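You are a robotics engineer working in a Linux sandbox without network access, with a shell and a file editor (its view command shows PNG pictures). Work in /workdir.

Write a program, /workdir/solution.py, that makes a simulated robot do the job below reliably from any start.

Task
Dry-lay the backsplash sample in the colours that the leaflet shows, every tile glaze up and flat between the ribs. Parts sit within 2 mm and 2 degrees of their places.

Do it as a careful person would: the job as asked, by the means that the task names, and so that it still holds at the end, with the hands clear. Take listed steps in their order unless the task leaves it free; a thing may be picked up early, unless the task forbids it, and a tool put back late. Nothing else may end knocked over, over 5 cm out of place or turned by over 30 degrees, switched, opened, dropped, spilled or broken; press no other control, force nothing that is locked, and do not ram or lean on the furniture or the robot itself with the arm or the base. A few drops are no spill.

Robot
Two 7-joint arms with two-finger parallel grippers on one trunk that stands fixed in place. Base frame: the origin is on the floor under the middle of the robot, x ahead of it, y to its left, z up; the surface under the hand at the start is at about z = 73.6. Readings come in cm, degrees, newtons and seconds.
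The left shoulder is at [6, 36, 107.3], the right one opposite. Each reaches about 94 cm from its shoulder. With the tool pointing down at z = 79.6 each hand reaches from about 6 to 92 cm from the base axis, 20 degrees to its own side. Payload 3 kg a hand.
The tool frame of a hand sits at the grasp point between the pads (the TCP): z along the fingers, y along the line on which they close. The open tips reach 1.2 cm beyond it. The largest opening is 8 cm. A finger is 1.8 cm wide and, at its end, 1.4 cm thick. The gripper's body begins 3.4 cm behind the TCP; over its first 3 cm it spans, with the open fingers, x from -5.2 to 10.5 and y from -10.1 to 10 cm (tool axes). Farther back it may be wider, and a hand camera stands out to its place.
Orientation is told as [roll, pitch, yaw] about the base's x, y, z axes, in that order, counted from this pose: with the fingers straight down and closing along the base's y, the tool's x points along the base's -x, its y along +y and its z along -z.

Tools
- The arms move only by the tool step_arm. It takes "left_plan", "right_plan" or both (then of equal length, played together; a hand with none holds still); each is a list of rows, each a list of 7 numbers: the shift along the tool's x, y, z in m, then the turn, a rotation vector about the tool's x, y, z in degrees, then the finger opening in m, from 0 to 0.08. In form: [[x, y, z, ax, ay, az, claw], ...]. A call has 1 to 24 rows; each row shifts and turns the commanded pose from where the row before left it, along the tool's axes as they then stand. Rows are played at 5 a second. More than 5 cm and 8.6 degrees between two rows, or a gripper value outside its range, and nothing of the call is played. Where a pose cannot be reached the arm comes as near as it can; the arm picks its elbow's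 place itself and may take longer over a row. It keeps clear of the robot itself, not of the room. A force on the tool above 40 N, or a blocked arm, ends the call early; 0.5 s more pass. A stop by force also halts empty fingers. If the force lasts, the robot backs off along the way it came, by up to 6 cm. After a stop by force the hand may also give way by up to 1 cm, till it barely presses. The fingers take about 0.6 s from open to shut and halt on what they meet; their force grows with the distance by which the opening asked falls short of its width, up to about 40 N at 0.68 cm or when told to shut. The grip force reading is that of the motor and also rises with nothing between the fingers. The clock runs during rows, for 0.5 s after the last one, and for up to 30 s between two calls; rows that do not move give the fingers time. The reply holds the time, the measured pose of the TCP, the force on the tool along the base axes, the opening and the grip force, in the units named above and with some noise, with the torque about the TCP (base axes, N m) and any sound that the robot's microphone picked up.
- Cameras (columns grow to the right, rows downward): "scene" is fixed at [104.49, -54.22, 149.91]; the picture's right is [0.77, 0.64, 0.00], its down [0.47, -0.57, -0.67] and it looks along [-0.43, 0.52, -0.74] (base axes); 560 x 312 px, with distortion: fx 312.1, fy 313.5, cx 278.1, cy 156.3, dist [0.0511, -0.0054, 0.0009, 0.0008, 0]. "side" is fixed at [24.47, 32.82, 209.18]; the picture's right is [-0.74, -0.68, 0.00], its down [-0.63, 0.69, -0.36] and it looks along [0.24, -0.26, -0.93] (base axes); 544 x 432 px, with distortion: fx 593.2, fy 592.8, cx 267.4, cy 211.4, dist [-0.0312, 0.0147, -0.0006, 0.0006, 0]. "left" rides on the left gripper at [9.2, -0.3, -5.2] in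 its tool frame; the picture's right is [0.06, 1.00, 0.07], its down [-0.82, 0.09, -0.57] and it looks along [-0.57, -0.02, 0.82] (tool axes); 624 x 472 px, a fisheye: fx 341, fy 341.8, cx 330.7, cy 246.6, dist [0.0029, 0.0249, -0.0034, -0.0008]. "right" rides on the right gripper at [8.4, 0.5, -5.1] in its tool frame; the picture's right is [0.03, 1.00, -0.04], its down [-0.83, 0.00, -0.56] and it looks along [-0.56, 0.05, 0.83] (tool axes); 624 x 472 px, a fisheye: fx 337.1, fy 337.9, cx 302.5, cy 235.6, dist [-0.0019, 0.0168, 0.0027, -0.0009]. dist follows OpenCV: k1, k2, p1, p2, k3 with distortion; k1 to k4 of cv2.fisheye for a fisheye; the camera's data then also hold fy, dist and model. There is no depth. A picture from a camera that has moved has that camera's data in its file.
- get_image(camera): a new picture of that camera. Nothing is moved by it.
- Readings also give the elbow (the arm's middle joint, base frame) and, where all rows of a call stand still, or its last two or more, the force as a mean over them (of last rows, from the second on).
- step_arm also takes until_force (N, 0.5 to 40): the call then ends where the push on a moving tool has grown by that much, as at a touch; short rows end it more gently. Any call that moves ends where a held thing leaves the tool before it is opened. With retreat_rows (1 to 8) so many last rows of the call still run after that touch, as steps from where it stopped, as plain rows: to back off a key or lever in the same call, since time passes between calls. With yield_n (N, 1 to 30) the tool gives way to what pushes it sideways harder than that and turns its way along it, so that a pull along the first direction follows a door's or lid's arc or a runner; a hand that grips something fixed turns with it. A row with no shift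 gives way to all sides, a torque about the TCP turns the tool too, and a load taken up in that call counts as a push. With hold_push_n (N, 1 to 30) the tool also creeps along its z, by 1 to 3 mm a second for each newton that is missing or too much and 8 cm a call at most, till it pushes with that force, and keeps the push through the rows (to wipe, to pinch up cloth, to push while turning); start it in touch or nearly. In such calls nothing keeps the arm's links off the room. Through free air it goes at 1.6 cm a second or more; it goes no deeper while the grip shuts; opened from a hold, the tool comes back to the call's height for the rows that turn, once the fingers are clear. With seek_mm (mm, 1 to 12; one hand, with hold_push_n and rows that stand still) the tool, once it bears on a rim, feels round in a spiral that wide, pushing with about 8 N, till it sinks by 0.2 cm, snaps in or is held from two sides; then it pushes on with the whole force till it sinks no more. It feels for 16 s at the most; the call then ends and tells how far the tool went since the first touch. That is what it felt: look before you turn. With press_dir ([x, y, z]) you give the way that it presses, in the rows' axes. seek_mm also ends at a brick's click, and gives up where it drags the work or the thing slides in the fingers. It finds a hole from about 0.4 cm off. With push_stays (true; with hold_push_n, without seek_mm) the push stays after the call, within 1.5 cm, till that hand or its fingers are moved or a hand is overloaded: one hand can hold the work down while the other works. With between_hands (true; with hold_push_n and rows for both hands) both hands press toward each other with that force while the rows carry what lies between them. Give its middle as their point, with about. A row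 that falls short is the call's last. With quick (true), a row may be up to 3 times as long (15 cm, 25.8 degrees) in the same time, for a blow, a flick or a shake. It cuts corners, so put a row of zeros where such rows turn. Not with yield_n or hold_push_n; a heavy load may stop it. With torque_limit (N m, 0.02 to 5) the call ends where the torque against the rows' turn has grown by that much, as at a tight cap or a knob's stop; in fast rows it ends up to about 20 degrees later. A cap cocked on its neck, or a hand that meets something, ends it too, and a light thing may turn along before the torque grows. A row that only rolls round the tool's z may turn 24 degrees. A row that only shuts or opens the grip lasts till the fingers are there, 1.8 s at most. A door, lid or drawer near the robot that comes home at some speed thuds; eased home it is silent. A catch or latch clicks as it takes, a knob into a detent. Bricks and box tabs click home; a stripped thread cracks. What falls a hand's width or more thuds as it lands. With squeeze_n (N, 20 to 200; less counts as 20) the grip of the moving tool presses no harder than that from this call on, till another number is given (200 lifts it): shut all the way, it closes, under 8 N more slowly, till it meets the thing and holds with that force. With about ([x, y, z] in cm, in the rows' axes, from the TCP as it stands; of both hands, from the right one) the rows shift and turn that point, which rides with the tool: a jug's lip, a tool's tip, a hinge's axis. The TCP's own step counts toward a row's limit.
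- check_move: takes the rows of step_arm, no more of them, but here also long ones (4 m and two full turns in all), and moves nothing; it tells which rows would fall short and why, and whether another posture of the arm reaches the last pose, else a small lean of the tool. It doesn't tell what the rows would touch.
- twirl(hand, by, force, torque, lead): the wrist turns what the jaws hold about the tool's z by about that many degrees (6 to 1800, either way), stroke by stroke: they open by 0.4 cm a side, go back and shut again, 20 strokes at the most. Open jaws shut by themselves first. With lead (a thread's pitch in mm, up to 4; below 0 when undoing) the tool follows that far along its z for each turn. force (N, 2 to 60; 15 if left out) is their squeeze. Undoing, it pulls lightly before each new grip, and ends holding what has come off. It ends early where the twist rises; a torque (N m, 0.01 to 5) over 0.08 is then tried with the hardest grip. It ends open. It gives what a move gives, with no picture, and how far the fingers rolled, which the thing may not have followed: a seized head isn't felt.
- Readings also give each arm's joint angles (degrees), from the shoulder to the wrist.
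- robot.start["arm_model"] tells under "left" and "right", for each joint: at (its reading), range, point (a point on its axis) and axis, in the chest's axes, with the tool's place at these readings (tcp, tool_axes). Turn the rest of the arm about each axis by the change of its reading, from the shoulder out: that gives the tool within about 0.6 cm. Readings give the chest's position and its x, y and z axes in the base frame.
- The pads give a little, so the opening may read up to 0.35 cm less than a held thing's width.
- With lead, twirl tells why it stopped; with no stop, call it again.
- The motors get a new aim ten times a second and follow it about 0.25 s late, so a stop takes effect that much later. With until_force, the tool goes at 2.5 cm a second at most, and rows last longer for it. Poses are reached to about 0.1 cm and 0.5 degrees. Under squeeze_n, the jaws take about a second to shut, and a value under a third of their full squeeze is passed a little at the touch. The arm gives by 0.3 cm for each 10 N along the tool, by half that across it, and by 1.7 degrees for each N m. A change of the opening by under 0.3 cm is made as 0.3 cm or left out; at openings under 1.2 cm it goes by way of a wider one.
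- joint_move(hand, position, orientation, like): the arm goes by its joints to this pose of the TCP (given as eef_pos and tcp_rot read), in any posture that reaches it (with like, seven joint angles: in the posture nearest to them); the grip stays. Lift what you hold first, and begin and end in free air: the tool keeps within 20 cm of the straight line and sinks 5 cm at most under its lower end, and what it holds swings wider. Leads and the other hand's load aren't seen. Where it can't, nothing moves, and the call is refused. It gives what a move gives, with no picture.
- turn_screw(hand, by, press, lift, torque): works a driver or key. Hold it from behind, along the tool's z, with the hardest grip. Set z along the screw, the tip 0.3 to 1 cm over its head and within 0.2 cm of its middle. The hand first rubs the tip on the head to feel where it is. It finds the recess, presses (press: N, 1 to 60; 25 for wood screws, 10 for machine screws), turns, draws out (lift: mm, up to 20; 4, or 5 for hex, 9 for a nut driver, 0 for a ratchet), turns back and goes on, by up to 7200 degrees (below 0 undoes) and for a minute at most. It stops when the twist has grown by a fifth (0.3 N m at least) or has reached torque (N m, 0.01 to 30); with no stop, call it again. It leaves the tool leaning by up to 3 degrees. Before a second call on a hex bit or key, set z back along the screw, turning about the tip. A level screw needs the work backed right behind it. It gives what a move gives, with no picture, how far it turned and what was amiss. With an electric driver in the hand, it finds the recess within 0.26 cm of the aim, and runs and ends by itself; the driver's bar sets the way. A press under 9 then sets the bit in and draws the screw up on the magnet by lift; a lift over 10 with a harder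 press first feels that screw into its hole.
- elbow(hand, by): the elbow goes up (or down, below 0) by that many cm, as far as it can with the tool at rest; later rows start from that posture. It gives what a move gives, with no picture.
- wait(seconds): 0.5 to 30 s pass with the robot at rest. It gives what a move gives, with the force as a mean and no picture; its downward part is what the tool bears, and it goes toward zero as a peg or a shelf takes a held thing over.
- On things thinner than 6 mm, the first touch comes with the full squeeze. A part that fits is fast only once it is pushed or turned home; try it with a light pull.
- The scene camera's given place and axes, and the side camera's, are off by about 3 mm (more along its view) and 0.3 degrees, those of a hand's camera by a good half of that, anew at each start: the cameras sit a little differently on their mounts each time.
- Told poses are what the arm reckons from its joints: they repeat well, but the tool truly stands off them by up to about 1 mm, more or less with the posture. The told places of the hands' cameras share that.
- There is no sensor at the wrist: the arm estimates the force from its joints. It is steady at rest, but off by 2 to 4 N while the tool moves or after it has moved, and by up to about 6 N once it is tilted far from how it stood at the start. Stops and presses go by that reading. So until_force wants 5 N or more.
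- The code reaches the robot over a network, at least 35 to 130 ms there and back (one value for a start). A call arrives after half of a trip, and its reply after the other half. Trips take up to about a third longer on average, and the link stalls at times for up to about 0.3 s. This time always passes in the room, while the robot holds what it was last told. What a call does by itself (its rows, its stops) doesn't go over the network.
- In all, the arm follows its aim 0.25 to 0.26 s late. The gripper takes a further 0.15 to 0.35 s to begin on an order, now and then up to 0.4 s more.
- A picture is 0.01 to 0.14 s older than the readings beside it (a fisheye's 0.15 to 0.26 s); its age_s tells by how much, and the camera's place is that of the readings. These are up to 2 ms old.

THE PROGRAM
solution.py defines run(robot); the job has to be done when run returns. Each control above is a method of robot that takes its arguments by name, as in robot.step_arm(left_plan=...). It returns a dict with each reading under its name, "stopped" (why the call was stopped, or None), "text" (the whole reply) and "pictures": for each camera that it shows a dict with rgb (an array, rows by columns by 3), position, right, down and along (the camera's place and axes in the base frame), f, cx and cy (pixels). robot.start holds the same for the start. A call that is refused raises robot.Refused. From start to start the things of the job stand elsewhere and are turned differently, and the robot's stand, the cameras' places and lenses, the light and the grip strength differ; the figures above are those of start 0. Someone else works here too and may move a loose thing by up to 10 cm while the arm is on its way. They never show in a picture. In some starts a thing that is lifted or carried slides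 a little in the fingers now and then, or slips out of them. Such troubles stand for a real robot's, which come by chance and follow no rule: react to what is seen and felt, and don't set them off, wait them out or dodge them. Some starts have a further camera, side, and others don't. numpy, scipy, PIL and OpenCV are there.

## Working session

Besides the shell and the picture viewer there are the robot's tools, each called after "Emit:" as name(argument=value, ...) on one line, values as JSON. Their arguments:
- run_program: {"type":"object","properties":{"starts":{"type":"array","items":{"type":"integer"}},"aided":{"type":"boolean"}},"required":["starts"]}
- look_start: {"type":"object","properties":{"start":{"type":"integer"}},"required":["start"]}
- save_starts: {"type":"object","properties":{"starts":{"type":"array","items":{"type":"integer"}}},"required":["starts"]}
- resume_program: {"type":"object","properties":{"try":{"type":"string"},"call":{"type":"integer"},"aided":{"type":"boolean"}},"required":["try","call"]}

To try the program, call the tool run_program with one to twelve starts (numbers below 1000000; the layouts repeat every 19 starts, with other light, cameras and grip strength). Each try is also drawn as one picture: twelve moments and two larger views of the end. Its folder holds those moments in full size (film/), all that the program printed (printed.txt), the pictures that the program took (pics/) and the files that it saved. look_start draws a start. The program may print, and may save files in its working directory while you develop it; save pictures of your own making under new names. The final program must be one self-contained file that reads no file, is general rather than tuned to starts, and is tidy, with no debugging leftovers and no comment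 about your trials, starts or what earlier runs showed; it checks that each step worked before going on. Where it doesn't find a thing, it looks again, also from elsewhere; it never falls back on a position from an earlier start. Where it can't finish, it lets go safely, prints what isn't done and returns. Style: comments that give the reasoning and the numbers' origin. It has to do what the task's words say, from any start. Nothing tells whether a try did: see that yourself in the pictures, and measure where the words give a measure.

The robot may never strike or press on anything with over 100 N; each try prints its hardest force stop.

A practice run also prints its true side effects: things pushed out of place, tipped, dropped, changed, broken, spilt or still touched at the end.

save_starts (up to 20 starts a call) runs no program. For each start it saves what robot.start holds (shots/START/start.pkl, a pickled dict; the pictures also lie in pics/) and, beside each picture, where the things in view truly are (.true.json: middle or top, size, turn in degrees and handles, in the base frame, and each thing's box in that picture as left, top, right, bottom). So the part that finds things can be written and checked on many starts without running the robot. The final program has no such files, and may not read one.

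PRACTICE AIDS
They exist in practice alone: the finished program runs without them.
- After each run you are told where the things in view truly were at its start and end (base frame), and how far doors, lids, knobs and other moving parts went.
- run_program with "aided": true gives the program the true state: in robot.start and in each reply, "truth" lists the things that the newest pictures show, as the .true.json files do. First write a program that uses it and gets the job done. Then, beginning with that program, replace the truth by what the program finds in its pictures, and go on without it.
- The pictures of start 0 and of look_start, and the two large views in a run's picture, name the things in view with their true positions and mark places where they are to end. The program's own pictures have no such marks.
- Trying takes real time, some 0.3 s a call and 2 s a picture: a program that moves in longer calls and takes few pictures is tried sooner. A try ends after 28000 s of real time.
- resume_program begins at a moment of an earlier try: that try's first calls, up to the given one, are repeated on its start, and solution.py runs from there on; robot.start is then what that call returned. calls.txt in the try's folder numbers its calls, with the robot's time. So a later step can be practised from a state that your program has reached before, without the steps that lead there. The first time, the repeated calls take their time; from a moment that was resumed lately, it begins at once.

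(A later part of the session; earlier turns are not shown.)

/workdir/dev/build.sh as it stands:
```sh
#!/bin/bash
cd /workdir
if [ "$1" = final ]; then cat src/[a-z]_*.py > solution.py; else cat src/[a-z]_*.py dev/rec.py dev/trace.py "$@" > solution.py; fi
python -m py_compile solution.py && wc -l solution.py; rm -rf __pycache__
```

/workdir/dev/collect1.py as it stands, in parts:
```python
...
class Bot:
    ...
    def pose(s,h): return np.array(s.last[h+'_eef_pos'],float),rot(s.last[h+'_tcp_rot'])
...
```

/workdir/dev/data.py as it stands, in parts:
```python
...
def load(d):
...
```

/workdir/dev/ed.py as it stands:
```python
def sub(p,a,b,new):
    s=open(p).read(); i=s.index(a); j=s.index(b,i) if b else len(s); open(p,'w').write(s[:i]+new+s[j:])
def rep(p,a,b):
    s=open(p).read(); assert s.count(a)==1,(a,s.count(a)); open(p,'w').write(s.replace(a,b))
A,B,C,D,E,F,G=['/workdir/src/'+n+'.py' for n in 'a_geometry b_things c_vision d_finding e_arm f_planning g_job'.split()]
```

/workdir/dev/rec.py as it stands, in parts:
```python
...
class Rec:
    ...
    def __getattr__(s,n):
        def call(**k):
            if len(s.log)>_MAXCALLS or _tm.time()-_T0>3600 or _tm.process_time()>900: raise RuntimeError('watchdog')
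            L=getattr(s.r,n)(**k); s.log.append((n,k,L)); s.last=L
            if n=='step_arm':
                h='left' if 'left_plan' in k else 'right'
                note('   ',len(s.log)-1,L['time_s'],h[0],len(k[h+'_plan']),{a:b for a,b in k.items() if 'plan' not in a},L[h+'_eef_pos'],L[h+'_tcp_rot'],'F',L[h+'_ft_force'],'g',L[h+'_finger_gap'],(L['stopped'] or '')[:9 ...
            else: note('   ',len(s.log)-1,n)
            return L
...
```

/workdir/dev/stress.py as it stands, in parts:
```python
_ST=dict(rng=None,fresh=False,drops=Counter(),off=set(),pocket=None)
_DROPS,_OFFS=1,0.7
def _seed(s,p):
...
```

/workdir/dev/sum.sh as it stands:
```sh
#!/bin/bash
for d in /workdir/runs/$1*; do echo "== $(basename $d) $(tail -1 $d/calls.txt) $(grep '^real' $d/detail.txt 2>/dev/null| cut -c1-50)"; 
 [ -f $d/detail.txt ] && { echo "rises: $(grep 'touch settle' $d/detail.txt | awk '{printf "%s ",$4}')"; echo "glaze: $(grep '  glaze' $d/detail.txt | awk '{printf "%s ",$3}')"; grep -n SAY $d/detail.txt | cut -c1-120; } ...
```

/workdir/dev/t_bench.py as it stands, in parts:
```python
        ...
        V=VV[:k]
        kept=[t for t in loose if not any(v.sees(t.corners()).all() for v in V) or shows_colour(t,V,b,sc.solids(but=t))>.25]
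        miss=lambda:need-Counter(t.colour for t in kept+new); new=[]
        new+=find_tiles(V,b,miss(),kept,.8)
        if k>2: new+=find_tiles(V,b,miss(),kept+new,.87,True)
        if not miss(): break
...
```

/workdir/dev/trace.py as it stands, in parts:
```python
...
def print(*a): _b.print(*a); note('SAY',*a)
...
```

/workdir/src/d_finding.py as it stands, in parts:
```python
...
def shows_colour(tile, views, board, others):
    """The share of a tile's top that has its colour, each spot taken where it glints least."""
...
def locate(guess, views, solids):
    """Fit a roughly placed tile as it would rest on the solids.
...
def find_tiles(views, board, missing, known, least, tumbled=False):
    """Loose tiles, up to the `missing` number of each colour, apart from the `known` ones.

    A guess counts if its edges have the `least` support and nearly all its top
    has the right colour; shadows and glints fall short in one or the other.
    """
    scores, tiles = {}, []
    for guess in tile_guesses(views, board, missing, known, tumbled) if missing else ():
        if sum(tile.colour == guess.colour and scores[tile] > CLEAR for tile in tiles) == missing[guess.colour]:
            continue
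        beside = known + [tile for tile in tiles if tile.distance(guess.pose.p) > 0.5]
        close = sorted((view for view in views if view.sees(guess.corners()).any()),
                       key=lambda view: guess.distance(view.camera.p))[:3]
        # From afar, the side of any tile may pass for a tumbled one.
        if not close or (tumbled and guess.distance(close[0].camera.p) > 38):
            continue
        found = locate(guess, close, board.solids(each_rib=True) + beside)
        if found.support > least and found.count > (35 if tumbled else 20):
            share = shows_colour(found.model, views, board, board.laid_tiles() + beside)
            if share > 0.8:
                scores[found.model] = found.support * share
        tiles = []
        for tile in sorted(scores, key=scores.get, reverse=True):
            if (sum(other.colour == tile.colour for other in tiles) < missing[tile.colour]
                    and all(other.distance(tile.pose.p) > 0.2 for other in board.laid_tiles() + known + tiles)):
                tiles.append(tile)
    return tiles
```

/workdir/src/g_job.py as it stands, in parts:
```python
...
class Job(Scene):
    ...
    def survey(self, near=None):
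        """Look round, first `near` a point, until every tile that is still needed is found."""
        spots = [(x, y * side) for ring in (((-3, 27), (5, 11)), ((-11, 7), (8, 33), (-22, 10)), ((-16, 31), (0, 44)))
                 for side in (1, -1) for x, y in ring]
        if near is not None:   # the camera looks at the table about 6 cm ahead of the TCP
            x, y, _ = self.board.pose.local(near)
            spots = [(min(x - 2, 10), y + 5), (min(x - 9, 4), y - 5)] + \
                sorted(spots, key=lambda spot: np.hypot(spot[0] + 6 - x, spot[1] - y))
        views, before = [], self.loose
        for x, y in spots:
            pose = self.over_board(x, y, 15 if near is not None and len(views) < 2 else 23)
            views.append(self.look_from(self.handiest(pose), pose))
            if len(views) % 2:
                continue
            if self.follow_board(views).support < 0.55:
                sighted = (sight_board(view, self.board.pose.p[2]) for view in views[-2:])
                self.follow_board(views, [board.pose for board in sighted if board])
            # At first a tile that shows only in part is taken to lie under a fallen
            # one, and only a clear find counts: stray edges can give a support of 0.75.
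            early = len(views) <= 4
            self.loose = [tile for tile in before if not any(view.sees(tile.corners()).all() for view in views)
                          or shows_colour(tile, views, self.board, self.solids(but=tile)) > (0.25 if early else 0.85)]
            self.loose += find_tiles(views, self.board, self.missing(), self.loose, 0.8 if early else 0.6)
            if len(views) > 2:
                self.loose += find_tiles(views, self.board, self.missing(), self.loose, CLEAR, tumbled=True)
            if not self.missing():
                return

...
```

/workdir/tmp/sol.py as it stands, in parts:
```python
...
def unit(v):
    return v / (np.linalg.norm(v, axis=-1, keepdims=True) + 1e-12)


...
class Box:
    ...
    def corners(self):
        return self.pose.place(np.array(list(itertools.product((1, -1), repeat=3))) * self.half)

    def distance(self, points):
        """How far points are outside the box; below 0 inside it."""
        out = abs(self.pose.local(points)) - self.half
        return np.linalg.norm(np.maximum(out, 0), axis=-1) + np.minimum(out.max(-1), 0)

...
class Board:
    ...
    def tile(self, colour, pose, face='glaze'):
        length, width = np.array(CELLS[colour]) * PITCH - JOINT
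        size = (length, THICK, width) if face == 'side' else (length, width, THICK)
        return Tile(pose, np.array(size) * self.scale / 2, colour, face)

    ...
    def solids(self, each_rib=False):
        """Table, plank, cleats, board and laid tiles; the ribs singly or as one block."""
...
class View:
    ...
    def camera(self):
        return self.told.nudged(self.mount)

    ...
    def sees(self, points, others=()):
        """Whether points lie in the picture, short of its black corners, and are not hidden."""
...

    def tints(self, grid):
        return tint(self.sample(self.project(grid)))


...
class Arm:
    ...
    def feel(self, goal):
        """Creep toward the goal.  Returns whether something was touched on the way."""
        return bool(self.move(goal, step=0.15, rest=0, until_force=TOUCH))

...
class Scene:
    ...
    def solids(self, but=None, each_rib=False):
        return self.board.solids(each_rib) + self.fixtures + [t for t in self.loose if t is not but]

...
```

Emit:
resume_program(try="012_start0", call=327, aided=true)

```text
start 0: the program ran to its end; ended at 1626 s after 601 calls; force stops 1, the hardest at 40 N; side effects: bs tile3 is still touched; picture: runs/013_start0/film.png
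truly, at the start (base frame, cm): black border tile middle [78.5, -11.1, 75.3], turned -96.0 degrees; black border tile middle [77.1, 1.0, 75.3], turned -83.0 degrees; black border tile middle [79.1, 14.2, 75.3], turned -95.0 degrees; green oblong tile middle [70.5, 20.6, 75.3], turned -177.0 degrees; white oblong tile middle [71.1, -28.2, 75.3], turned -177.0 degrees; yellow square tile middle [63.1, 36.2, 75.3], turned 90.0 degrees; white oblong tile middle [56.8, -30.8, 75.3], turned 173.0 degrees; green oblong tile middle [58.0, 21.8, 75.3], turned -170.0 degrees; white oblong tile middle [57.2, 30.2, 75.3], turned 175.0 degrees; green oblong tile middle [70.2, 28.9, 75.3], turned 18.0 degrees; blue square tile middle [65.1, -36.0, 75.3], turned -12.0 degrees; green oblong tile middle [57.0, -23.5, 75.3], turned -172.0 degrees; white oblong tile middle [69.1, -21.6, 75.3], turned 176.0 degrees; red border tile middle [79.6, -28.1, 75.3], turned 95.0 degrees; red border tile middle [78.9, 30.4, 75.3], turned 91.0 degrees; ribbed backer board middle [63.1, -0.2, 75.6], turned -89.0 degrees
truly, at the end (base frame, cm): black border tile middle [72.3, -0.3, 76.6], turned -89.0 degrees; black border tile middle [72.2, 10.2, 76.6], turned -89.0 degrees; black border tile middle [72.5, -10.6, 76.6], turned -89.0 degrees; green oblong tile middle [68.4, 4.8, 76.6], turned 91.0 degrees; white oblong tile middle [71.1, -28.2, 75.3], turned -177.0 degrees; yellow square tile middle [63.1, 7.4, 76.6], turned 91.0 degrees; white oblong tile middle [56.8, -30.9, 75.3], turned 173.0 degrees; green oblong tile middle [58.0, 21.8, 75.3], turned -170.0 degrees; white oblong tile middle [57.3, 30.2, 75.3], turned 175.0 degrees; green oblong tile middle [70.2, 28.8, 75.3], turned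 18.0 degrees; blue square tile middle [65.1, -36.0, 75.3], turned -12.0 degrees; green oblong tile middle [57.0, -23.5, 75.3], turned -172.0 degrees; white oblong tile middle [69.1, -21.7, 75.3], turned 176.0 degrees; red border tile middle [79.7, -28.1, 75.3], turned 95.0 degrees; red border tile middle [79.0, 30.4, 75.3], turned 91.0 degrees; tiling kit board middle [67.7, -0.2, 74.6], turned -89.0 degrees
stopped in row 13 (left hand): the force on the tool passed its limit at 40 N (the reading [68.21, 5.05, 78.44]
Counter({(0, False): 150, (1, False): 150})
```

```bash
cd /workdir && python - <<'E'
import pickle
L=pickle.load(open('/workdir/runs/012_start0/log.pkl','rb'))
print(L[251][1]['left_plan'][:3],L[251][1]['left_plan'][10:14])
open('/workdir/dev/exp3.py','w').write('''

def run(robot):
    rows=%r
    r=robot.step_arm(left_plan=rows[:8]+[[v/3 for v in x[:6]]+[0] for x in rows[8:13] for _ in range(3)],until_force=6); _b.print(r['stopped'][:90],r['left_eef_pos'],r['left_tcp_rot'])
'''%L[251][1]['left_plan'])
E
dev/build.sh dev/exp3.py
```

```text
[[-0.0, -0.0, 0.0014000000000000002, 0.0, 0.0, 0.0, 0.0], [-0.0, -0.0, 0.0015, 0.0, 0.0, 0.0, 0.0], [-0.0, -0.0, 0.0014000000000000002, 0.0, 0.0, 0.0, 0.0]] [[-0.0, -0.0, 0.0014000000000000002, 0.0, 0.0, 0.0, 0.0], [-0.0, -0.0, 0.0015, 0.0, 0.0, 0.0, 0.0], [-0.0, -0.0, 0.0014000000000000002, 0.0, 0.0, 0.0, 0.0], [-0.0, -0.0, 0.0015, 0.0, 0.0, 0.0, 0.0]]
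1656 solution.py
```

Emit:
resume_program(try="012_start0", call=327, aided=true)

```text
start 0: the program ran to its end; ended at 697 s after 1 calls; force stops 0; side effects: the hand isn't clear of bs tile5; picture: runs/014_start0/film.png
truly, at the start (base frame, cm): black border tile middle [78.5, -11.1, 75.3], turned -96.0 degrees; black border tile middle [77.1, 1.0, 75.3], turned -83.0 degrees; black border tile middle [79.1, 14.2, 75.3], turned -95.0 degrees; green oblong tile middle [70.5, 20.6, 75.3], turned -177.0 degrees; white oblong tile middle [71.1, -28.2, 75.3], turned -177.0 degrees; yellow square tile middle [63.1, 36.2, 75.3], turned 90.0 degrees; white oblong tile middle [56.8, -30.8, 75.3], turned 173.0 degrees; green oblong tile middle [58.0, 21.8, 75.3], turned -170.0 degrees; white oblong tile middle [57.2, 30.2, 75.3], turned 175.0 degrees; green oblong tile middle [70.2, 28.9, 75.3], turned 18.0 degrees; blue square tile middle [65.1, -36.0, 75.3], turned -12.0 degrees; green oblong tile middle [57.0, -23.5, 75.3], turned -172.0 degrees; white oblong tile middle [69.1, -21.6, 75.3], turned 176.0 degrees; red border tile middle [79.6, -28.1, 75.3], turned 95.0 degrees; red border tile middle [78.9, 30.4, 75.3], turned 91.0 degrees; ribbed backer board middle [63.1, -0.2, 75.6], turned -89.0 degrees
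truly, at the end (base frame, cm): black border tile middle [72.2, -0.1, 76.6], turned -89.0 degrees; black border tile middle [72.0, 10.3, 76.6], turned -89.0 degrees; black border tile middle [72.4, -10.5, 76.6], turned -89.0 degrees; green oblong tile middle [68.2, 5.0, 76.6], turned 91.0 degrees; white oblong tile middle [71.1, -28.2, 75.3], turned -177.0 degrees; yellow square tile middle [63.0, 7.5, 76.6], turned 91.0 degrees; white oblong tile middle [56.8, -30.8, 75.3], turned 173.0 degrees; green oblong tile middle [58.0, 21.8, 75.3], turned -170.0 degrees; white oblong tile middle [57.2, 30.2, 75.3], turned 175.0 degrees; green oblong tile middle [70.2, 28.9, 75.3], turned 18.0 degrees; blue square tile middle [65.1, -36.0, 75.3], turned -12.0 degrees; green oblong tile middle [57.0, -23.5, 75.3], turned -172.0 degrees; white oblong tile middle [69.1, -21.6, 75.3], turned 176.0 degrees; red border tile middle [79.6, -28.1, 75.3], turned 95.0 degrees; red border tile middle [78.9, 30.4, 75.3], turned 91.0 degrees; tiling kit board middle [67.7, -0.2, 74.6], turned -89.0 degrees
stopped in row 21 (left hand): the force on the tool changed by as much as was asked; the  [68.17, 5.03, 78.43] [-0.1, -0.2, -89.7]
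```

```bash
cd /workdir/dev && python - <<'E'
from ed import *
rep(E,"step=0.15, rest=0","step=0.1, rest=0")
rep(C,'''    def tints(self, grid):''','''    def overlooks(self, tile):
        """Whether a tile is in view from 40 degrees up; from lower, its height and gloss mislead."""
        return unit(self.camera.p - tile.pose.p)[2] > 0.64 and self.sees(tile.corners()).any()

    def tints(self, grid):''')
sub(D,"        close = sorted((view","        found = locate(guess, close",'''        close = sorted((view for view in views if view.overlooks(guess)),
                       key=lambda view: guess.distance(view.camera.p))[:3]
        if not close:
            continue
''')
sub(G,"            self.loose = [tile for tile in before if not any","            self.loose += find_tiles",'''            self.loose = [tile for tile in before
                          if not any(view.overlooks(tile) and view.sees(tile.corners()).all() for view in views)
                          or shows_colour(tile, views, self.board, self.solids(but=tile)) > (0.25 if early else 0.85)]
''')
E
sed -i 's/not any(v.sees(t.corners()).all() for v in V)/not any(v.overlooks(t) and v.sees(t.corners()).all() for v in V)/; s/\.87,True/CLEAR,True/' t_bench.py
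export OMP_NUM_THREADS=1 OPENBLAS_NUM_THREADS=1; python t_bench.py 0 > ../tmp/b0.txt 2>&1 & sleep 3; python t_bench.py 1 > ../tmp/b1.txt 2>&1; wait; cat ../tmp/b0.txt ../tmp/b1.txt; cd ..; dev/build.sh final
```

```text
009_start1_0140 4 MISSED black border tile [-15.8    6.46  -1.7 ] -88.0 0 [1, 1, 1, 1]
010_start14_0069 4 black back err 0.07 tilt 0/180 sup 0.92 yaw 91/-89
010_start17_0465 2 blue glaze err 0.15 tilt 3/0 sup 0.98 yaw -13/168
27 of 29 time 123 [0.81 0.92 0.99]
009_start1_0162 4 MISSED black border tile [ 6.94 -9.26  1.2 ] -86.0 24 [1, 1, 1, 1]
010_start0_0076 4 black side err 0.06 tilt 0/90 sup 0.99 yaw -94/-94
010_start10_0173 4 MISSED black border tile [ 6.66 -2.88  1.38] -92.0 20 [1, 1, 1, 1]
010_start14_0153 4 MISSED black border tile [-3.98  9.43  0.95] 93.0 3 [1, 1, 1, 1]
010_start14_1360 FALSE black glaze [  8.07 -10.29   1.53] t43
25 of 28 time 139 [0.84 0.87 0.97]
1570 solution.py
```

```bash
cd /workdir && sed -i 's/_DROPS,_OFFS=1,0.7/_DROPS,_OFFS=0,1.0/' dev/stress.py && dev/build.sh dev/stress.py
```

```text
1687 solution.py
```

Emit:
run_program(starts=[2,4,13,16], aided=true)

```text
start 2: the program ran to its end; ended at 1291 s after 696 calls; force stops 0; side effects: none; picture: runs/015_start2/film.png
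truly, at the start (base frame, cm): black border tile middle [79.9, -11.4, 76.2], turned -114.0 degrees; black border tile middle [80.1, 0.1, 76.2], turned -78.0 degrees; black border tile middle [81.5, 13.1, 76.2], turned 124.0 degrees; green oblong tile middle [54.1, -18.1, 76.2], turned -10.0 degrees; white oblong tile middle [60.7, 33.4, 76.2], turned 168.0 degrees; yellow square tile middle [60.8, -33.8, 76.2], turned 94.0 degrees; white oblong tile middle [73.0, 21.4, 76.2], turned 164.0 degrees; green oblong tile middle [59.2, 23.8, 76.2], turned -10.0 degrees; white oblong tile middle [67.3, -19.9, 76.2], turned 174.0 degrees; green oblong tile middle [75.0, 28.2, 76.2], turned 165.0 degrees; blue square tile middle [68.0, 37.7, 76.2], turned -120.0 degrees; green oblong tile middle [65.9, -27.2, 76.2], turned -15.0 degrees; white oblong tile middle [54.6, -25.5, 76.2], turned 161.0 degrees; red border tile middle [76.4, -29.1, 76.2], turned 64.0 degrees; red border tile middle [84.2, 29.2, 76.2], turned 84.0 degrees; ribbed backer board middle [63.5, 2.2, 76.4], turned -96.0 degrees
truly, at the end (base frame, cm): black border tile middle [72.4, 1.2, 77.4], turned -96.0 degrees; black border tile middle [71.2, -8.9, 77.4], turned -96.0 degrees; black border tile middle [73.5, 11.3, 77.4], turned 84.0 degrees; green oblong tile middle [65.8, -0.6, 77.4], turned -6.0 degrees; white oblong tile middle [61.3, 5.0, 77.4], turned 174.0 degrees; yellow square tile middle [64.4, 9.8, 77.4], turned 174.0 degrees; white oblong tile middle [67.5, 14.5, 77.4], turned 174.0 degrees; green oblong tile middle [69.2, 6.6, 77.4], turned -96.0 degrees; white oblong tile middle [67.4, -8.5, 77.4], turned -96.0 degrees; green oblong tile middle [59.6, 12.8, 77.4], turned 84.0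 degrees; blue square tile middle [62.7, -5.4, 77.4], turned 174.0 degrees; green oblong tile middle [59.6, -10.1, 77.4], turned -7.0 degrees; white oblong tile middle [58.0, -2.3, 77.4], turned -96.0 degrees; red border tile middle [55.5, 10.7, 77.4], turned 84.0 degrees; red border tile middle [53.8, -4.4, 77.4], turned 84.0 degrees; orange crew t-shirt middle [56.6, -54.1, 78.8], its own corners (two of the hem, then the upper outer ends) [[47.2, -53.9, 74.7], [57.8, -52.4, 74.6], [47.2, -66.1, 75.6], [50.4, -47.5, 74.5]], the middle of its top edge [67.2, -58.5, 74.9], 12% lying open
Tile 4 (yellow): the tile slipped out of the fingers.
Tile 5 (green): the tile slipped out of the fingers.
Tile 13 (white): the tile slipped out of the fingers.
Tile 13 (white): the tile slipped out of the fingers.
All tiles are laid and checked.

start 4: the program ran to its end; ended at 1148 s after 657 calls; force stops 0; side effects: none; picture: runs/015_start4/film.png
truly, at the start (base frame, cm): black border tile middle [75.5, -16.8, 76.2], turned 111.0 degrees; black border tile middle [77.3, -5.6, 76.2], turned 78.0 degrees; black border tile middle [77.5, 5.4, 76.2], turned -66.0 degrees; green oblong tile middle [54.3, -33.8, 76.2], turned -166.0 degrees; white oblong tile middle [67.5, 13.9, 76.2], turned -2.0 degrees; yellow square tile middle [57.9, -40.6, 76.2], turned 147.0 degrees; white oblong tile middle [66.6, -35.1, 76.2], turned -168.0 degrees; green oblong tile middle [55.7, 14.4, 76.2], turned -14.0 degrees; white oblong tile middle [64.6, -26.9, 76.2], turned -175.0 degrees; green oblong tile middle [67.7, 21.1, 76.2], turned 178.0 degrees; blue square tile middle [60.4, 27.5, 76.2], turned -31.0 degrees; green oblong tile middle [54.8, 21.5, 76.2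], turned 178.0 degrees; white oblong tile middle [52.7, -26.8, 76.2], turned -172.0 degrees; red border tile middle [74.3, -35.8, 76.2], turned 102.0 degrees; red border tile middle [76.2, 21.2, 76.2], turned 78.0 degrees; ribbed backer board middle [59.5, -6.6, 76.4], turned -92.0 degrees
truly, at the end (base frame, cm): black border tile middle [68.6, 3.0, 77.4], turned 88.0 degrees; black border tile middle [67.9, -16.9, 77.4], turned 89.0 degrees; black border tile middle [68.3, -7.0, 77.4], turned -92.0 degrees; green oblong tile middle [62.0, -9.2, 77.4], turned 178.0 degrees; white oblong tile middle [62.5, 5.7, 77.4], turned -2.0 degrees; yellow square tile middle [59.8, 0.9, 77.4], turned 178.0 degrees; white oblong tile middle [54.4, -11.5, 77.4], turned -92.0 degrees; green oblong tile middle [64.7, -1.8, 77.4], turned -92.0 degrees; white oblong tile middle [64.2, -16.7, 77.4], turned -92.0 degrees; green oblong tile middle [56.7, -19.0, 77.4], turned 178.0 degrees; blue square tile middle [59.3, -14.2, 77.4], turned -92.0 degrees; green oblong tile middle [54.9, 3.5, 77.4], turned 88.0 degrees; white oblong tile middle [57.1, -4.1, 77.4], turned 178.0 degrees; red border tile middle [50.6, -13.9, 77.4], turned 88.0 degrees; red border tile middle [51.0, 1.1, 77.4], turned 88.0 degrees; orange crew t-shirt middle [57.0, -63.3, 78.8], its own corners (two of the hem, then the upper outer ends) [[47.6, -63.8, 74.7], [58.0, -61.6, 74.6], [48.5, -75.9, 75.6], [50.3, -57.2, 74.5]], the middle of its top edge [67.9, -66.9, 74.9], 12% lying open
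All tiles are laid and checked.

start 13: the program ran to its end; ended at 1144 s after 619 calls; force stops 0; side effects: none; picture: runs/015_start13/film.png
truly, at the start (base frame, cm): black border tile middle [82.9, -20.0, 76.4], turned -71.0 degrees; black border tile middle [83.3, -3.5, 76.4], turned -121.0 degrees; black border tile middle [84.3, 5.9, 76.4], turned -119.0 degrees; green oblong tile middle [75.7, 16.3, 76.4], turned -174.0 degrees; white oblong tile middle [70.7, -34.3, 76.4], turned -172.0 degrees; yellow square tile middle [71.5, 31.8, 76.4], turned 176.0 degrees; white oblong tile middle [63.2, 26.4, 76.4], turned -22.0 degrees; green oblong tile middle [63.7, 18.5, 76.4], turned 173.0 degrees; white oblong tile middle [75.4, 24.9, 76.4], turned -5.0 degrees; green oblong tile middle [56.5, -33.3, 76.4], turned 171.0 degrees; blue square tile middle [63.4, -40.2, 76.4], turned 37.0 degrees; green oblong tile middle [57.3, -23.7, 76.4], turned 171.0 degrees; white oblong tile middle [72.7, -26.6, 76.4], turned 169.0 degrees; red border tile middle [80.8, -35.4, 76.4], turned 79.0 degrees; red border tile middle [87.2, 22.7, 76.4], turned 87.0 degrees; ribbed backer board middle [66.2, -4.2, 76.7], turned -95.0 degrees
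truly, at the end (base frame, cm): black border tile middle [76.1, 5.1, 77.6], turned -95.0 degrees; black border tile middle [75.2, -5.1, 77.6], turned -95.0 degrees; black border tile middle [74.2, -15.2, 77.6], turned -95.0 degrees; green oblong tile middle [71.8, 0.4, 77.6], turned 85.0 degrees; white oblong tile middle [70.4, -14.9, 77.6], turned -95.0 degrees; yellow square tile middle [67.0, 3.4, 77.6], turned 175.0 degrees; white oblong tile middle [70.0, 8.2, 77.6], turned -5.0 degrees; green oblong tile middle [62.2, 6.5, 77.6], turned 85.0 degrees; white oblong tile middle [60.7, -8.8, 77.6], turned -96.0 degrees; green oblong tile middle [62.5, -16.6, 77.6], turned 175.0 degrees; blue square tile middle [65.5, -11.8, 77.6], turned 85.0 degrees; green oblong tile middle [68.6, -7.0, 77.6], turned 174.0 degrees; white oblong tile middle [64.0, -1.4, 77.6], turned 175.0 degrees; red border tile middle [58.1, 4.3, 77.6], turned 85.0 degrees; red border tile middle [56.6, -11.0, 77.6], turned 85.0 degrees; orange crew t-shirt middle [60.2, -60.6, 79.0], its own corners (two of the hem, then the upper outer ends) [[50.8, -60.5, 74.9], [61.4, -58.9, 74.8], [51.0, -72.7, 75.8], [53.9, -54.0, 74.7]], the middle of its top edge [70.9, -64.8, 75.1], 12% lying open
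All tiles are laid and checked.

start 16: the program ran to its end; ended at 1276 s after 703 calls; force stops 0; side effects: none; picture: runs/015_start16/film.png
truly, at the start (base frame, cm): black border tile middle [84.4, -10.5, 75.5], turned 115.0 degrees; black border tile middle [82.1, 1.7, 75.5], turned 89.0 degrees; black border tile middle [81.6, 12.9, 75.5], turned -82.0 degrees; green oblong tile middle [72.6, 21.8, 75.5], turned -162.0 degrees; white oblong tile middle [70.5, 29.4, 75.5], turned 27.0 degrees; yellow square tile middle [71.6, -34.5, 75.5], turned 33.0 degrees; white oblong tile middle [64.4, -27.2, 75.5], turned -178.0 degrees; green oblong tile middle [77.2, -27.0, 75.5], turned 179.0 degrees; white oblong tile middle [76.9, -19.3, 75.5], turned -173.0 degrees; green oblong tile middle [60.8, 19.6, 75.5], turned 16.0 degrees; blue square tile middle [62.7, 35.1, 75.5], turned 175.0 degrees; green oblong tile middle [58.3, 26.6, 75.5], turned -168.0 degrees; white oblong tile middle [63.4, -20.2, 75.5], turned -176.0 degrees; red border tile middle [86.5, -26.4, 75.5], turned 99.0 degrees; red border tile middle [82.1, 26.9, 75.5], turned 109.0 degrees; ribbed backer board middle [67.1, -0.3, 75.7], turned -85.0 degrees
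truly, at the end (base frame, cm): black border tile middle [75.8, 0.4, 76.7], turned 94.0 degrees; black border tile middle [76.6, -9.6, 76.7], turned 95.0 degrees; black border tile middle [75.0, 10.4, 76.7], turned -85.0 degrees; green oblong tile middle [71.7, 5.0, 76.7], turned 95.0 degrees; white oblong tile middle [68.6, 12.4, 76.7], turned 5.0 degrees; yellow square tile middle [66.5, 7.2, 76.7], turned 95.0 degrees; white oblong tile middle [64.4, 2.0, 76.7], turned -175.0 degrees; green oblong tile middle [69.8, -2.6, 76.7], turned -175.0 degrees; white oblong tile middle [62.5, -5.7, 76.7], turned -85.0 degrees; green oblong tile middle [61.3, 9.3, 76.7], turned -85.0 degrees; blue square tile middle [67.7, -7.9, 76.7], turned 95.0 degrees; green oblong tile middle [65.6, -13.0, 76.7], turned -175.0 degrees; white oblong tile middle [72.9, -9.9, 76.7], turned -86.0 degrees; red border tile middle [59.0, -8.5, 76.7], turned 95.0 degrees; red border tile middle [57.7, 6.5, 76.7], turned 95.0 degrees; orange crew t-shirt middle [71.0, -56.9, 78.1], its own corners (two of the hem, then the upper outer ends) [[61.7, -58.5, 74.0], [71.8, -55.0, 73.9], [64.0, -70.4, 74.9], [63.7, -51.5, 73.8]], the middle of its top edge [82.2, -59.2, 74.2], 12% lying open
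All tiles are laid and checked.
```

```bash
cd /workdir && dev/sum.sh 015 | grep -v SAY; for d in runs/015*; do echo $d $(grep '  release' $d/detail.txt | tr -d '[]' | awk '{printf "%.1f ",$4}'); grep -c "until_force': 9.*stopped" $d/detail.txt; grep TRUTH $d/detail.txt | cut -c1-120; done; python - <<'E'
import pickle
L=pickle.load(open('/workdir/runs/015_start2/log.pkl','rb'))
r=[r for n,k,r in L if n=='get_image'][-1]
print([q['name'] for q in r['truth']]); print(r['truth'][0])
E
```

```text
== 015_start13 619 1143.7 s joint_move real 1106.6909215450287 cpu 24.883005003
rises: 0.03 -0.01 -0.01 0.40 0.05 0.30 0.01 0.34 0.02 0.03 0.01 0.01 0.36 -0.00 -0.00 0.27 -0.00 0.03 -0.01 0.02 
glaze: 1.00 1.00 1.00 1.00 1.00 1.00 1.00 1.00 1.00 1.00 1.00 1.00 0.99 1.00 1.00 
== 015_start16 703 1276.2 s joint_move real 1243.3793849945068 cpu 24.231105985
rises: 0.04 0.00 0.01 0.00 0.38 0.00 0.39 0.01 0.02 0.36 0.02 0.32 0.03 0.00 0.03 0.02 0.27 0.03 0.01 0.27 0.02 
glaze: 1.00 1.00 1.00 1.00 1.00 1.00 1.00 1.00 1.00 1.00 1.00 1.00 1.00 1.00 1.00 
== 015_start2 696 1290.8 s joint_move real 1259.8604834079742 cpu 30.008661406
rises: 0.51 -0.01 0.04 0.45 -0.00 0.03 -0.00 0.37 0.01 0.28 -0.00 0.27 -0.00 -0.02 0.04 0.02 0.03 0.31 0.02 0.02 0.02 
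glaze: 1.00 1.00 1.00 1.00 1.00 1.00 1.00 1.00 1.00 1.00 1.00 1.00 0.99 1.00 1.00 
== 015_start4 657 1147.8 s joint_move real 1159.8610389232635 cpu 39.713302302
rises: -0.01 0.03 -0.00 -0.01 0.31 0.04 0.03 0.39 0.02 0.34 0.02 0.02 0.01 -0.00 0.30 0.02 0.01 0.03 0.01 
glaze: 1.00 1.00 1.00 1.00 1.00 1.00 1.00 1.00 1.00 1.00 1.00 1.00 0.99 1.00 1.00 
runs/015_start13 -24.6 4.0 -24.7 4.4 -24.2 4.2 5.0 5.3 5.5 4.4 3.3 4.6 4.5 4.5 2.4 3.0 3.0 4.1
0
runs/015_start16 2.5 -23.4 -0.0 -23.7 4.5 4.1 4.6 5.3 3.3 5.3 4.6 6.4 3.8 4.5 5.3 5.0 5.0
0
runs/015_start2 4.6 4.7 4.9 5.6 4.8 5.6 3.4 3.2 4.5 4.1 3.5 5.2 3.7 3.2 5.9
0
TRUTH yellow [  0.7  -32.85   0.07] yaw 99 tilt 18 | err 0.17 yaw 9 tilt 17
TRUTH green [-3.57 17.19  0.57] yaw -39 tilt 15 | err 0.07 yaw 139 tilt 15
TRUTH white [-4.13 -3.98  1.77] yaw -96 tilt 0 | err 0.08 yaw 83 tilt 0
TRUTH white [-4.13 -3.98  1.77] yaw -97 tilt 0 | err 0.12 yaw 82 tilt 0
runs/015_start4 4.6 3.1 2.8 5.1 4.2 3.5 4.9 5.6 3.4 4.2 4.7 3.8 3.7 4.2 3.7
0
['black border tile', 'black border tile', 'black border tile', 'green oblong tile', 'white oblong tile', 'yellow square tile', 'white oblong tile', 'green oblong tile', 'white oblong tile', 'green oblong tile', 'blue square tile', 'green oblong tile', 'white oblong tile', 'red border tile', 'red border tile', 'ribbed backer board']
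{'name': 'black border tile', 'centre': [72.4, 1.2, 77.4], 'size': [9.8, 2.2, 1.2], 'yaw': -96.0, 'tilt': 0, 'foot_top_z': [76.8, 78.0]}
```

```bash
cd /workdir && ls runs/015_start2 runs/015_start2/film | head -40; ls runs/015_start2/pics | tail -4; grep "SAY Tile 13" -B4 runs/015_start2/detail.txt | tail -5 | cut -c1-170; sed -i 's/_DROPS,_OFFS=0,1.0/_DROPS,_OFFS=1,0.0/' dev/stress.py && sed -i 's/_T0>3600/_T0>7200/' dev/rec.py && dev/build.sh dev/stress.py
```

```text
runs/015_start2:
calls.txt
detail.txt
film
film.png
log.pkl
pics
printed.txt
solution.py
states.pkl

runs/015_start2/film:
00_0s.png
01_44s.png
02_89s.png
03_156s.png
04_224s.png
05_315s.png
06_432s.png
07_596s.png
08_777s.png
09_963s.png
10_1132s.png
11_1291s.png
750_right.json
750_right.png
752_right.json
752_right.png
    573 1067.2 r 1 {} [59.02, -1.3, 80.07] [0.1, -0.1, 83.2] F [-2.0, -0.4, -0.4] g 4.72 
    574 get_image
  fit pick white 0.1 -0.2 0.3 -0.1 0.1 -0.1 sup 0.71 n 29 sd [0.15 0.13 0.22]
    575 1068.7 r 2 {} [59.03, -1.24, 81.15] [0.1, -0.1, 83.1] F [-2.4, -0.3, 0.6] g 3.2 stopped in row 2 (right hand): the held thing left the tool; the commanded pose is
SAY Tile 13 (white): the tile slipped out of the fingers.
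1687 solution.py
```

Emit:
run_program(starts=[5,6,7,15], aided=true)

```text
start 5: the program crashed; ended at 154 s after 73 calls; force stops 0; side effects: bs tile2 is still touched; picture: runs/016_start5/film.png
truly, at the start (base frame, cm): black border tile middle [79.4, -14.2, 75.3], turned 108.0 degrees; black border tile middle [79.6, -2.2, 75.3], turned -127.0 degrees; black border tile middle [79.8, 12.6, 75.3], turned -106.0 degrees; green oblong tile middle [73.6, 19.6, 75.3], turned 174.0 degrees; white oblong tile middle [69.8, -26.3, 75.3], turned 176.0 degrees; yellow square tile middle [59.8, -34.2, 75.3], turned -173.0 degrees; white oblong tile middle [56.8, -25.8, 75.3], turned -178.0 degrees; green oblong tile middle [61.3, 22.2, 75.3], turned -9.0 degrees; white oblong tile middle [60.6, 30.2, 75.3], turned -18.0 degrees; green oblong tile middle [69.5, -19.5, 75.3], turned -9.0 degrees; blue square tile middle [68.8, 35.6, 75.3], turned 113.0 degrees; green oblong tile middle [73.7, 29.1, 75.3], turned -178.0 degrees; white oblong tile middle [56.3, -19.3, 75.3], turned -180.0 degrees; red border tile middle [77.7, -30.4, 75.3], turned 92.0 degrees; red border tile middle [81.9, 29.4, 75.3], turned 78.0 degrees; ribbed backer board middle [63.8, 0.9, 75.5], turned -95.0 degrees
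truly, at the end (base frame, cm): black border tile middle [79.4, -14.2, 75.3], turned 108.0 degrees; black border tile middle [79.6, -2.2, 75.3], turned -127.0 degrees; black border tile middle [77.9, 12.8, 78.8], turned -106.0 degrees; green oblong tile middle [73.6, 19.6, 75.3], turned 174.0 degrees; white oblong tile middle [69.8, -26.3, 75.3], turned 176.0 degrees; yellow square tile middle [59.8, -34.2, 75.3], turned -173.0 degrees; white oblong tile middle [56.8, -25.8, 75.3], turned -178.0 degrees; green oblong tile middle [61.3, 22.2, 75.3], turned -9.0 degrees; white oblong tile middle [60.6, 30.2, 75.3], turned -18.0 degrees; green oblong tile middle [69.5, -19.5, 75.3], turned -9.0 degrees; blue square tile middle [68.8, 35.6, 75.3], turned 113.0 degrees; green oblong tile middle [73.7, 29.1, 75.3], turned -178.0 degrees; white oblong tile middle [56.3, -19.3, 75.3], turned -180.0 degrees; red border tile middle [77.7, -30.4, 75.3], turned 92.0 degrees; red border tile middle [81.9, 29.4, 75.3], turned 78.0 degrees; tiling kit board middle [68.1, 0.5, 74.5], turned -95.0 degrees
Traceback (most recent call last):
  File "solution.py", line 1654, in run
    try: _run(R)
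         ~~~~^^^
  File "solution.py", line 1562, in run
    job.work()
    ~~~~~~~~^^
  File "solution.py", line 1548, in work
    self.fill(pocket)
    ~~~~~~~~~^^^^^^^^
  File "solution.py", line 1608, in g
    r=f(self,*a,**k)
  File "solution.py", line 1608, in g
    r=f(self,*a,**k)
  File "solution.py", line 1522, in fill
    self.advance(pocket)
    ~~~~~~~~~~~~^^^^^^^^
  File "solution.py", line 1608, in g
    r=f(self,*a,**k)
  File "solution.py", line 1489, in advance
    self.insert(pocket)
    ~~~~~~~~~~~^^^^^^^^
  File "solution.py", line 1428, in insert
    tool = self.aim_at(pocket)
  File "solution.py", line 1679, in aim_at
    tool=_aim(s,p); r=_ST['rng']
  File "solution.py", line 1409, in aim_at
    self.travel(arm, pose if arm.slack(pose) > SLACK else arm.nearest(pose))
    ~~~~~~~~~~~^^^^^^^^^^^^^^^^^^^^^^^^^^^^^^^^^^^^^^^^^^^^^^^^^^^^^^^^^^^^^
  File "solution.py", line 1164, in travel
    self.cross(arm, goal, opening)
    ~~~~~~~~~~^^^^^^^^^^^^^^^^^^^^
  File "solution.py", line 1674, in _cross2
    s.checked(arm,arm.move(*P[:k:3],P[k],step=2,rest=0)); s.release(); raise Setback('INJECTED DROP')
    ~~~~~~~~~^^^^^^^^^^^^^^^^^^^^^^^^^^^^^^^^^^^^^^^^^^^
TypeError: Job.checked() takes 2 positional arguments but 3 were given

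start 6: the program crashed; ended at 170 s after 79 calls; force stops 0; side effects: bs tile2 is still touched; picture: runs/016_start6/film.png
truly, at the start (base frame, cm): black border tile middle [79.6, -9.5, 75.7], turned 138.0 degrees; black border tile middle [79.2, -0.7, 75.7], turned -62.0 degrees; black border tile middle [77.5, 16.1, 75.7], turned 63.0 degrees; green oblong tile middle [67.5, 21.3, 75.7], turned -167.0 degrees; white oblong tile middle [67.4, 28.1, 75.7], turned 10.0 degrees; yellow square tile middle [58.7, 34.7, 75.7], turned 149.0 degrees; white oblong tile middle [59.6, -27.1, 75.7], turned -171.0 degrees; green oblong tile middle [54.8, 20.5, 75.7], turned -166.0 degrees; white oblong tile middle [72.3, -26.5, 75.7], turned 166.0 degrees; green oblong tile middle [58.1, -18.9, 75.7], turned -178.0 degrees; blue square tile middle [66.4, -32.9, 75.7], turned -125.0 degrees; green oblong tile middle [54.2, 27.5, 75.7], turned 179.0 degrees; white oblong tile middle [70.9, -19.4, 75.7], turned 3.0 degrees; red border tile middle [81.2, -25.7, 75.7], turned 88.0 degrees; red border tile middle [76.1, 30.8, 75.7], turned -79.0 degrees; ribbed backer board middle [62.6, 0.6, 76.0], turned -87.0 degrees
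truly, at the end (base frame, cm): black border tile middle [79.6, -9.5, 75.7], turned 138.0 degrees; black border tile middle [79.2, -0.7, 75.7], turned -62.0 degrees; black border tile middle [68.0, 13.6, 79.2], turned 86.0 degrees; green oblong tile middle [67.5, 21.3, 75.7], turned -167.0 degrees; white oblong tile middle [67.4, 28.1, 75.7], turned 10.0 degrees; yellow square tile middle [58.7, 34.7, 75.7], turned 149.0 degrees; white oblong tile middle [59.6, -27.1, 75.7], turned -171.0 degrees; green oblong tile middle [54.8, 20.5, 75.7], turned -166.0 degrees; white oblong tile middle [72.3, -26.5, 75.7], turned 166.0 degrees; green oblong tile middle [58.1, -18.9, 75.7], turned -178.0 degrees; blue square tile middle [66.4, -32.9, 75.7], turned -125.0 degrees; green oblong tile middle [54.2, 27.5, 75.7], turned 179.0 degrees; white oblong tile middle [70.9, -19.4, 75.7], turned 3.0 degrees; red border tile middle [81.2, -25.7, 75.7], turned 88.0 degrees; red border tile middle [76.1, 30.8, 75.7], turned -79.0 degrees; tiling kit board middle [66.9, 0.8, 75.0], turned -87.0 degrees
Traceback (most recent call last):
  File "solution.py", line 1654, in run
    try: _run(R)
         ~~~~^^^
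  File "solution.py", line 1562, in run
    job.work()
    ~~~~~~~~^^
  File "solution.py", line 1548, in work
    self.fill(pocket)
    ~~~~~~~~~^^^^^^^^
  File "solution.py", line 1608, in g
    r=f(self,*a,**k)
  File "solution.py", line 1608, in g
    r=f(self,*a,**k)
  File "solution.py", line 1522, in fill
    self.advance(pocket)
    ~~~~~~~~~~~~^^^^^^^^
  File "solution.py", line 1608, in g
    r=f(self,*a,**k)
  File "solution.py", line 1489, in advance
    self.insert(pocket)
    ~~~~~~~~~~~^^^^^^^^
  File "solution.py", line 1428, in insert
    tool = self.aim_at(pocket)
  File "solution.py", line 1679, in aim_at
    tool=_aim(s,p); r=_ST['rng']
  File "solution.py", line 1409, in aim_at
    self.travel(arm, pose if arm.slack(pose) > SLACK else arm.nearest(pose))
    ~~~~~~~~~~~^^^^^^^^^^^^^^^^^^^^^^^^^^^^^^^^^^^^^^^^^^^^^^^^^^^^^^^^^^^^^
  File "solution.py", line 1164, in travel
    self.cross(arm, goal, opening)
    ~~~~~~~~~~^^^^^^^^^^^^^^^^^^^^
  File "solution.py", line 1674, in _cross2
    s.checked(arm,arm.move(*P[:k:3],P[k],step=2,rest=0)); s.release(); raise Setback('INJECTED DROP')
    ~~~~~~~~~^^^^^^^^^^^^^^^^^^^^^^^^^^^^^^^^^^^^^^^^^^^
TypeError: Job.checked() takes 2 positional arguments but 3 were given

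start 7: the program crashed; ended at 194 s after 86 calls; force stops 0; side effects: bs tile2 is still touched; picture: runs/016_start7/film.png
truly, at the start (base frame, cm): black border tile middle [79.7, -13.3, 76.5], turned -134.0 degrees; black border tile middle [78.9, -2.7, 76.5], turned 87.0 degrees; black border tile middle [81.4, 13.0, 76.5], turned 118.0 degrees; green oblong tile middle [56.6, -26.6, 76.5], turned 9.0 degrees; white oblong tile middle [68.0, -27.7, 76.5], turned 166.0 degrees; yellow square tile middle [69.2, 34.6, 76.5], turned 55.0 degrees; white oblong tile middle [76.0, 25.1, 76.5], turned -17.0 degrees; green oblong tile middle [61.1, 21.7, 76.5], turned -8.0 degrees; white oblong tile middle [72.5, 19.5, 76.5], turned 165.0 degrees; green oblong tile middle [71.6, -19.9, 76.5], turned 165.0 degrees; blue square tile middle [61.7, -33.4, 76.5], turned -47.0 degrees; green oblong tile middle [60.9, 29.8, 76.5], turned 171.0 degrees; white oblong tile middle [58.4, -18.7, 76.5], turned -174.0 degrees; red border tile middle [77.5, -29.0, 76.5], turned 50.0 degrees; red border tile middle [84.0, 25.0, 76.5], turned 87.0 degrees; ribbed backer board middle [64.9, 0.5, 76.7], turned -95.0 degrees
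truly, at the end (base frame, cm): black border tile middle [79.7, -13.3, 76.5], turned -134.0 degrees; black border tile middle [78.9, -2.7, 76.5], turned 87.0 degrees; black border tile middle [73.9, 12.3, 79.9], turned 118.0 degrees; green oblong tile middle [56.6, -26.6, 76.5], turned 9.0 degrees; white oblong tile middle [68.0, -27.7, 76.5], turned 166.0 degrees; yellow square tile middle [69.2, 34.6, 76.5], turned 55.0 degrees; white oblong tile middle [76.0, 25.1, 76.5], turned -17.0 degrees; green oblong tile middle [61.1, 21.7, 76.5], turned -8.0 degrees; white oblong tile middle [72.5, 19.5, 76.5], turned 165.0 degrees; green oblong tile middle [71.6, -19.9, 76.5], turned 165.0 degrees; blue square tile middle [61.7, -33.4, 76.5], turned -47.0 degrees; green oblong tile middle [60.9, 29.8, 76.5], turned 171.0 degrees; white oblong tile middle [58.4, -18.7, 76.5], turned -174.0 degrees; red border tile middle [77.5, -29.0, 76.5], turned 50.0 degrees; red border tile middle [84.0, 25.0, 76.5], turned 87.0 degrees; tiling kit board middle [69.2, 0.1, 75.7], turned -95.0 degrees
Traceback (most recent call last):
  File "solution.py", line 1654, in run
    try: _run(R)
         ~~~~^^^
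  File "solution.py", line 1562, in run
    job.work()
    ~~~~~~~~^^
  File "solution.py", line 1548, in work
    self.fill(pocket)
    ~~~~~~~~~^^^^^^^^
  File "solution.py", line 1608, in g
    r=f(self,*a,**k)
  File "solution.py", line 1608, in g
    r=f(self,*a,**k)
  File "solution.py", line 1522, in fill
    self.advance(pocket)
    ~~~~~~~~~~~~^^^^^^^^
  File "solution.py", line 1608, in g
    r=f(self,*a,**k)
  File "solution.py", line 1489, in advance
    self.insert(pocket)
    ~~~~~~~~~~~^^^^^^^^
  File "solution.py", line 1428, in insert
    tool = self.aim_at(pocket)
  File "solution.py", line 1679, in aim_at
    tool=_aim(s,p); r=_ST['rng']
  File "solution.py", line 1409, in aim_at
    self.travel(arm, pose if arm.slack(pose) > SLACK else arm.nearest(pose))
    ~~~~~~~~~~~^^^^^^^^^^^^^^^^^^^^^^^^^^^^^^^^^^^^^^^^^^^^^^^^^^^^^^^^^^^^^
  File "solution.py", line 1164, in travel
    self.cross(arm, goal, opening)
    ~~~~~~~~~~^^^^^^^^^^^^^^^^^^^^
  File "solution.py", line 1674, in _cross2
    s.checked(arm,arm.move(*P[:k:3],P[k],step=2,rest=0)); s.release(); raise Setback('INJECTED DROP')
    ~~~~~~~~~^^^^^^^^^^^^^^^^^^^^^^^^^^^^^^^^^^^^^^^^^^^
TypeError: Job.checked() takes 2 positional arguments but 3 were given

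start 15: the program crashed; ended at 149 s after 68 calls; force stops 0; side effects: bs tile0 is still touched; picture: runs/016_start15/film.png
truly, at the start (base frame, cm): black border tile middle [83.7, -14.1, 76.0], turned -80.0 degrees; black border tile middle [84.7, -0.1, 76.0], turned -120.0 degrees; black border tile middle [83.4, 10.3, 76.0], turned 129.0 degrees; green oblong tile middle [62.8, 23.9, 76.0], turned 175.0 degrees; white oblong tile middle [76.2, -30.1, 76.0], turned -163.0 degrees; yellow square tile middle [69.0, 31.2, 76.0], turned -59.0 degrees; white oblong tile middle [62.4, 17.2, 76.0], turned 1.0 degrees; green oblong tile middle [62.5, -25.0, 76.0], turned -1.0 degrees; white oblong tile middle [74.3, -22.3, 76.0], turned 177.0 degrees; green oblong tile middle [74.4, 23.2, 76.0], turned 172.0 degrees; blue square tile middle [69.8, -37.2, 76.0], turned -150.0 degrees; green oblong tile middle [63.4, -31.6, 76.0], turned 8.0 degrees; white oblong tile middle [73.5, 17.0, 76.0], turned 171.0 degrees; red border tile middle [84.6, -32.6, 76.0], turned -92.0 degrees; red border tile middle [85.4, 22.3, 76.0], turned 87.0 degrees; ribbed backer board middle [68.4, -3.0, 76.3], turned -89.0 degrees
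truly, at the end (base frame, cm): black border tile middle [59.1, -6.5, 79.3], turned -85.0 degrees; black border tile middle [84.7, -0.1, 76.0], turned -120.0 degrees; black border tile middle [83.4, 10.3, 76.0], turned 129.0 degrees; green oblong tile middle [62.8, 23.9, 76.0], turned 175.0 degrees; white oblong tile middle [76.2, -30.1, 76.0], turned -163.0 degrees; yellow square tile middle [69.0, 31.2, 76.0], turned -59.0 degrees; white oblong tile middle [62.4, 17.2, 76.0], turned 1.0 degrees; green oblong tile middle [62.5, -25.0, 76.0], turned -1.0 degrees; white oblong tile middle [74.3, -22.3, 76.0], turned 177.0 degrees; green oblong tile middle [74.4, 23.2, 76.0], turned 172.0 degrees; blue square tile middle [69.8, -37.2, 76.0], turned -150.0 degrees; green oblong tile middle [63.4, -31.6, 76.0], turned 8.0 degrees; white oblong tile middle [73.5, 17.0, 76.0], turned 171.0 degrees; red border tile middle [84.6, -32.6, 76.0], turned -92.0 degrees; red border tile middle [85.4, 22.3, 76.0], turned 87.0 degrees; ribbed backer board middle [68.4, -3.0, 76.3], turned -89.0 degrees
Traceback (most recent call last):
  File "solution.py", line 1654, in run
    try: _run(R)
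         ~~~~^^^
  File "solution.py", line 1562, in run
    job.work()
    ~~~~~~~~^^
  File "solution.py", line 1548, in work
    self.fill(pocket)
    ~~~~~~~~~^^^^^^^^
  File "solution.py", line 1608, in g
    r=f(self,*a,**k)
  File "solution.py", line 1608, in g
    r=f(self,*a,**k)
  File "solution.py", line 1522, in fill
    self.advance(pocket)
    ~~~~~~~~~~~~^^^^^^^^
  File "solution.py", line 1608, in g
    r=f(self,*a,**k)
  File "solution.py", line 1487, in advance
    self.put_aside(pocket)
    ~~~~~~~~~~~~~~^^^^^^^^
  File "solution.py", line 1393, in put_aside
    self.set_down(place)
    ~~~~~~~~~~~~~^^^^^^^
  File "solution.py", line 1349, in set_down
    self.travel(arm, tool.shifted(1.6 * UP))       # a tile that has slid hangs up to 1.3 cm lower
    ~~~~~~~~~~~^^^^^^^^^^^^^^^^^^^^^^^^^^^^^
  File "solution.py", line 1164, in travel
    self.cross(arm, goal, opening)
    ~~~~~~~~~~^^^^^^^^^^^^^^^^^^^^
  File "solution.py", line 1674, in _cross2
    s.checked(arm,arm.move(*P[:k:3],P[k],step=2,rest=0)); s.release(); raise Setback('INJECTED DROP')
    ~~~~~~~~~^^^^^^^^^^^^^^^^^^^^^^^^^^^^^^^^^^^^^^^^^^^
TypeError: Job.checked() takes 2 positional arguments but 3 were given
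```

```bash
cd /workdir && sed -i 's/s.checked(arm,/s.checked(/' dev/stress.py && rm -rf runs/016_*/log.pkl && dev/build.sh dev/stress.py; df -h /workdir | tail -1
```

```text
1687 solution.py
/dev/vda        252G  6.9G   75G   9% /
```

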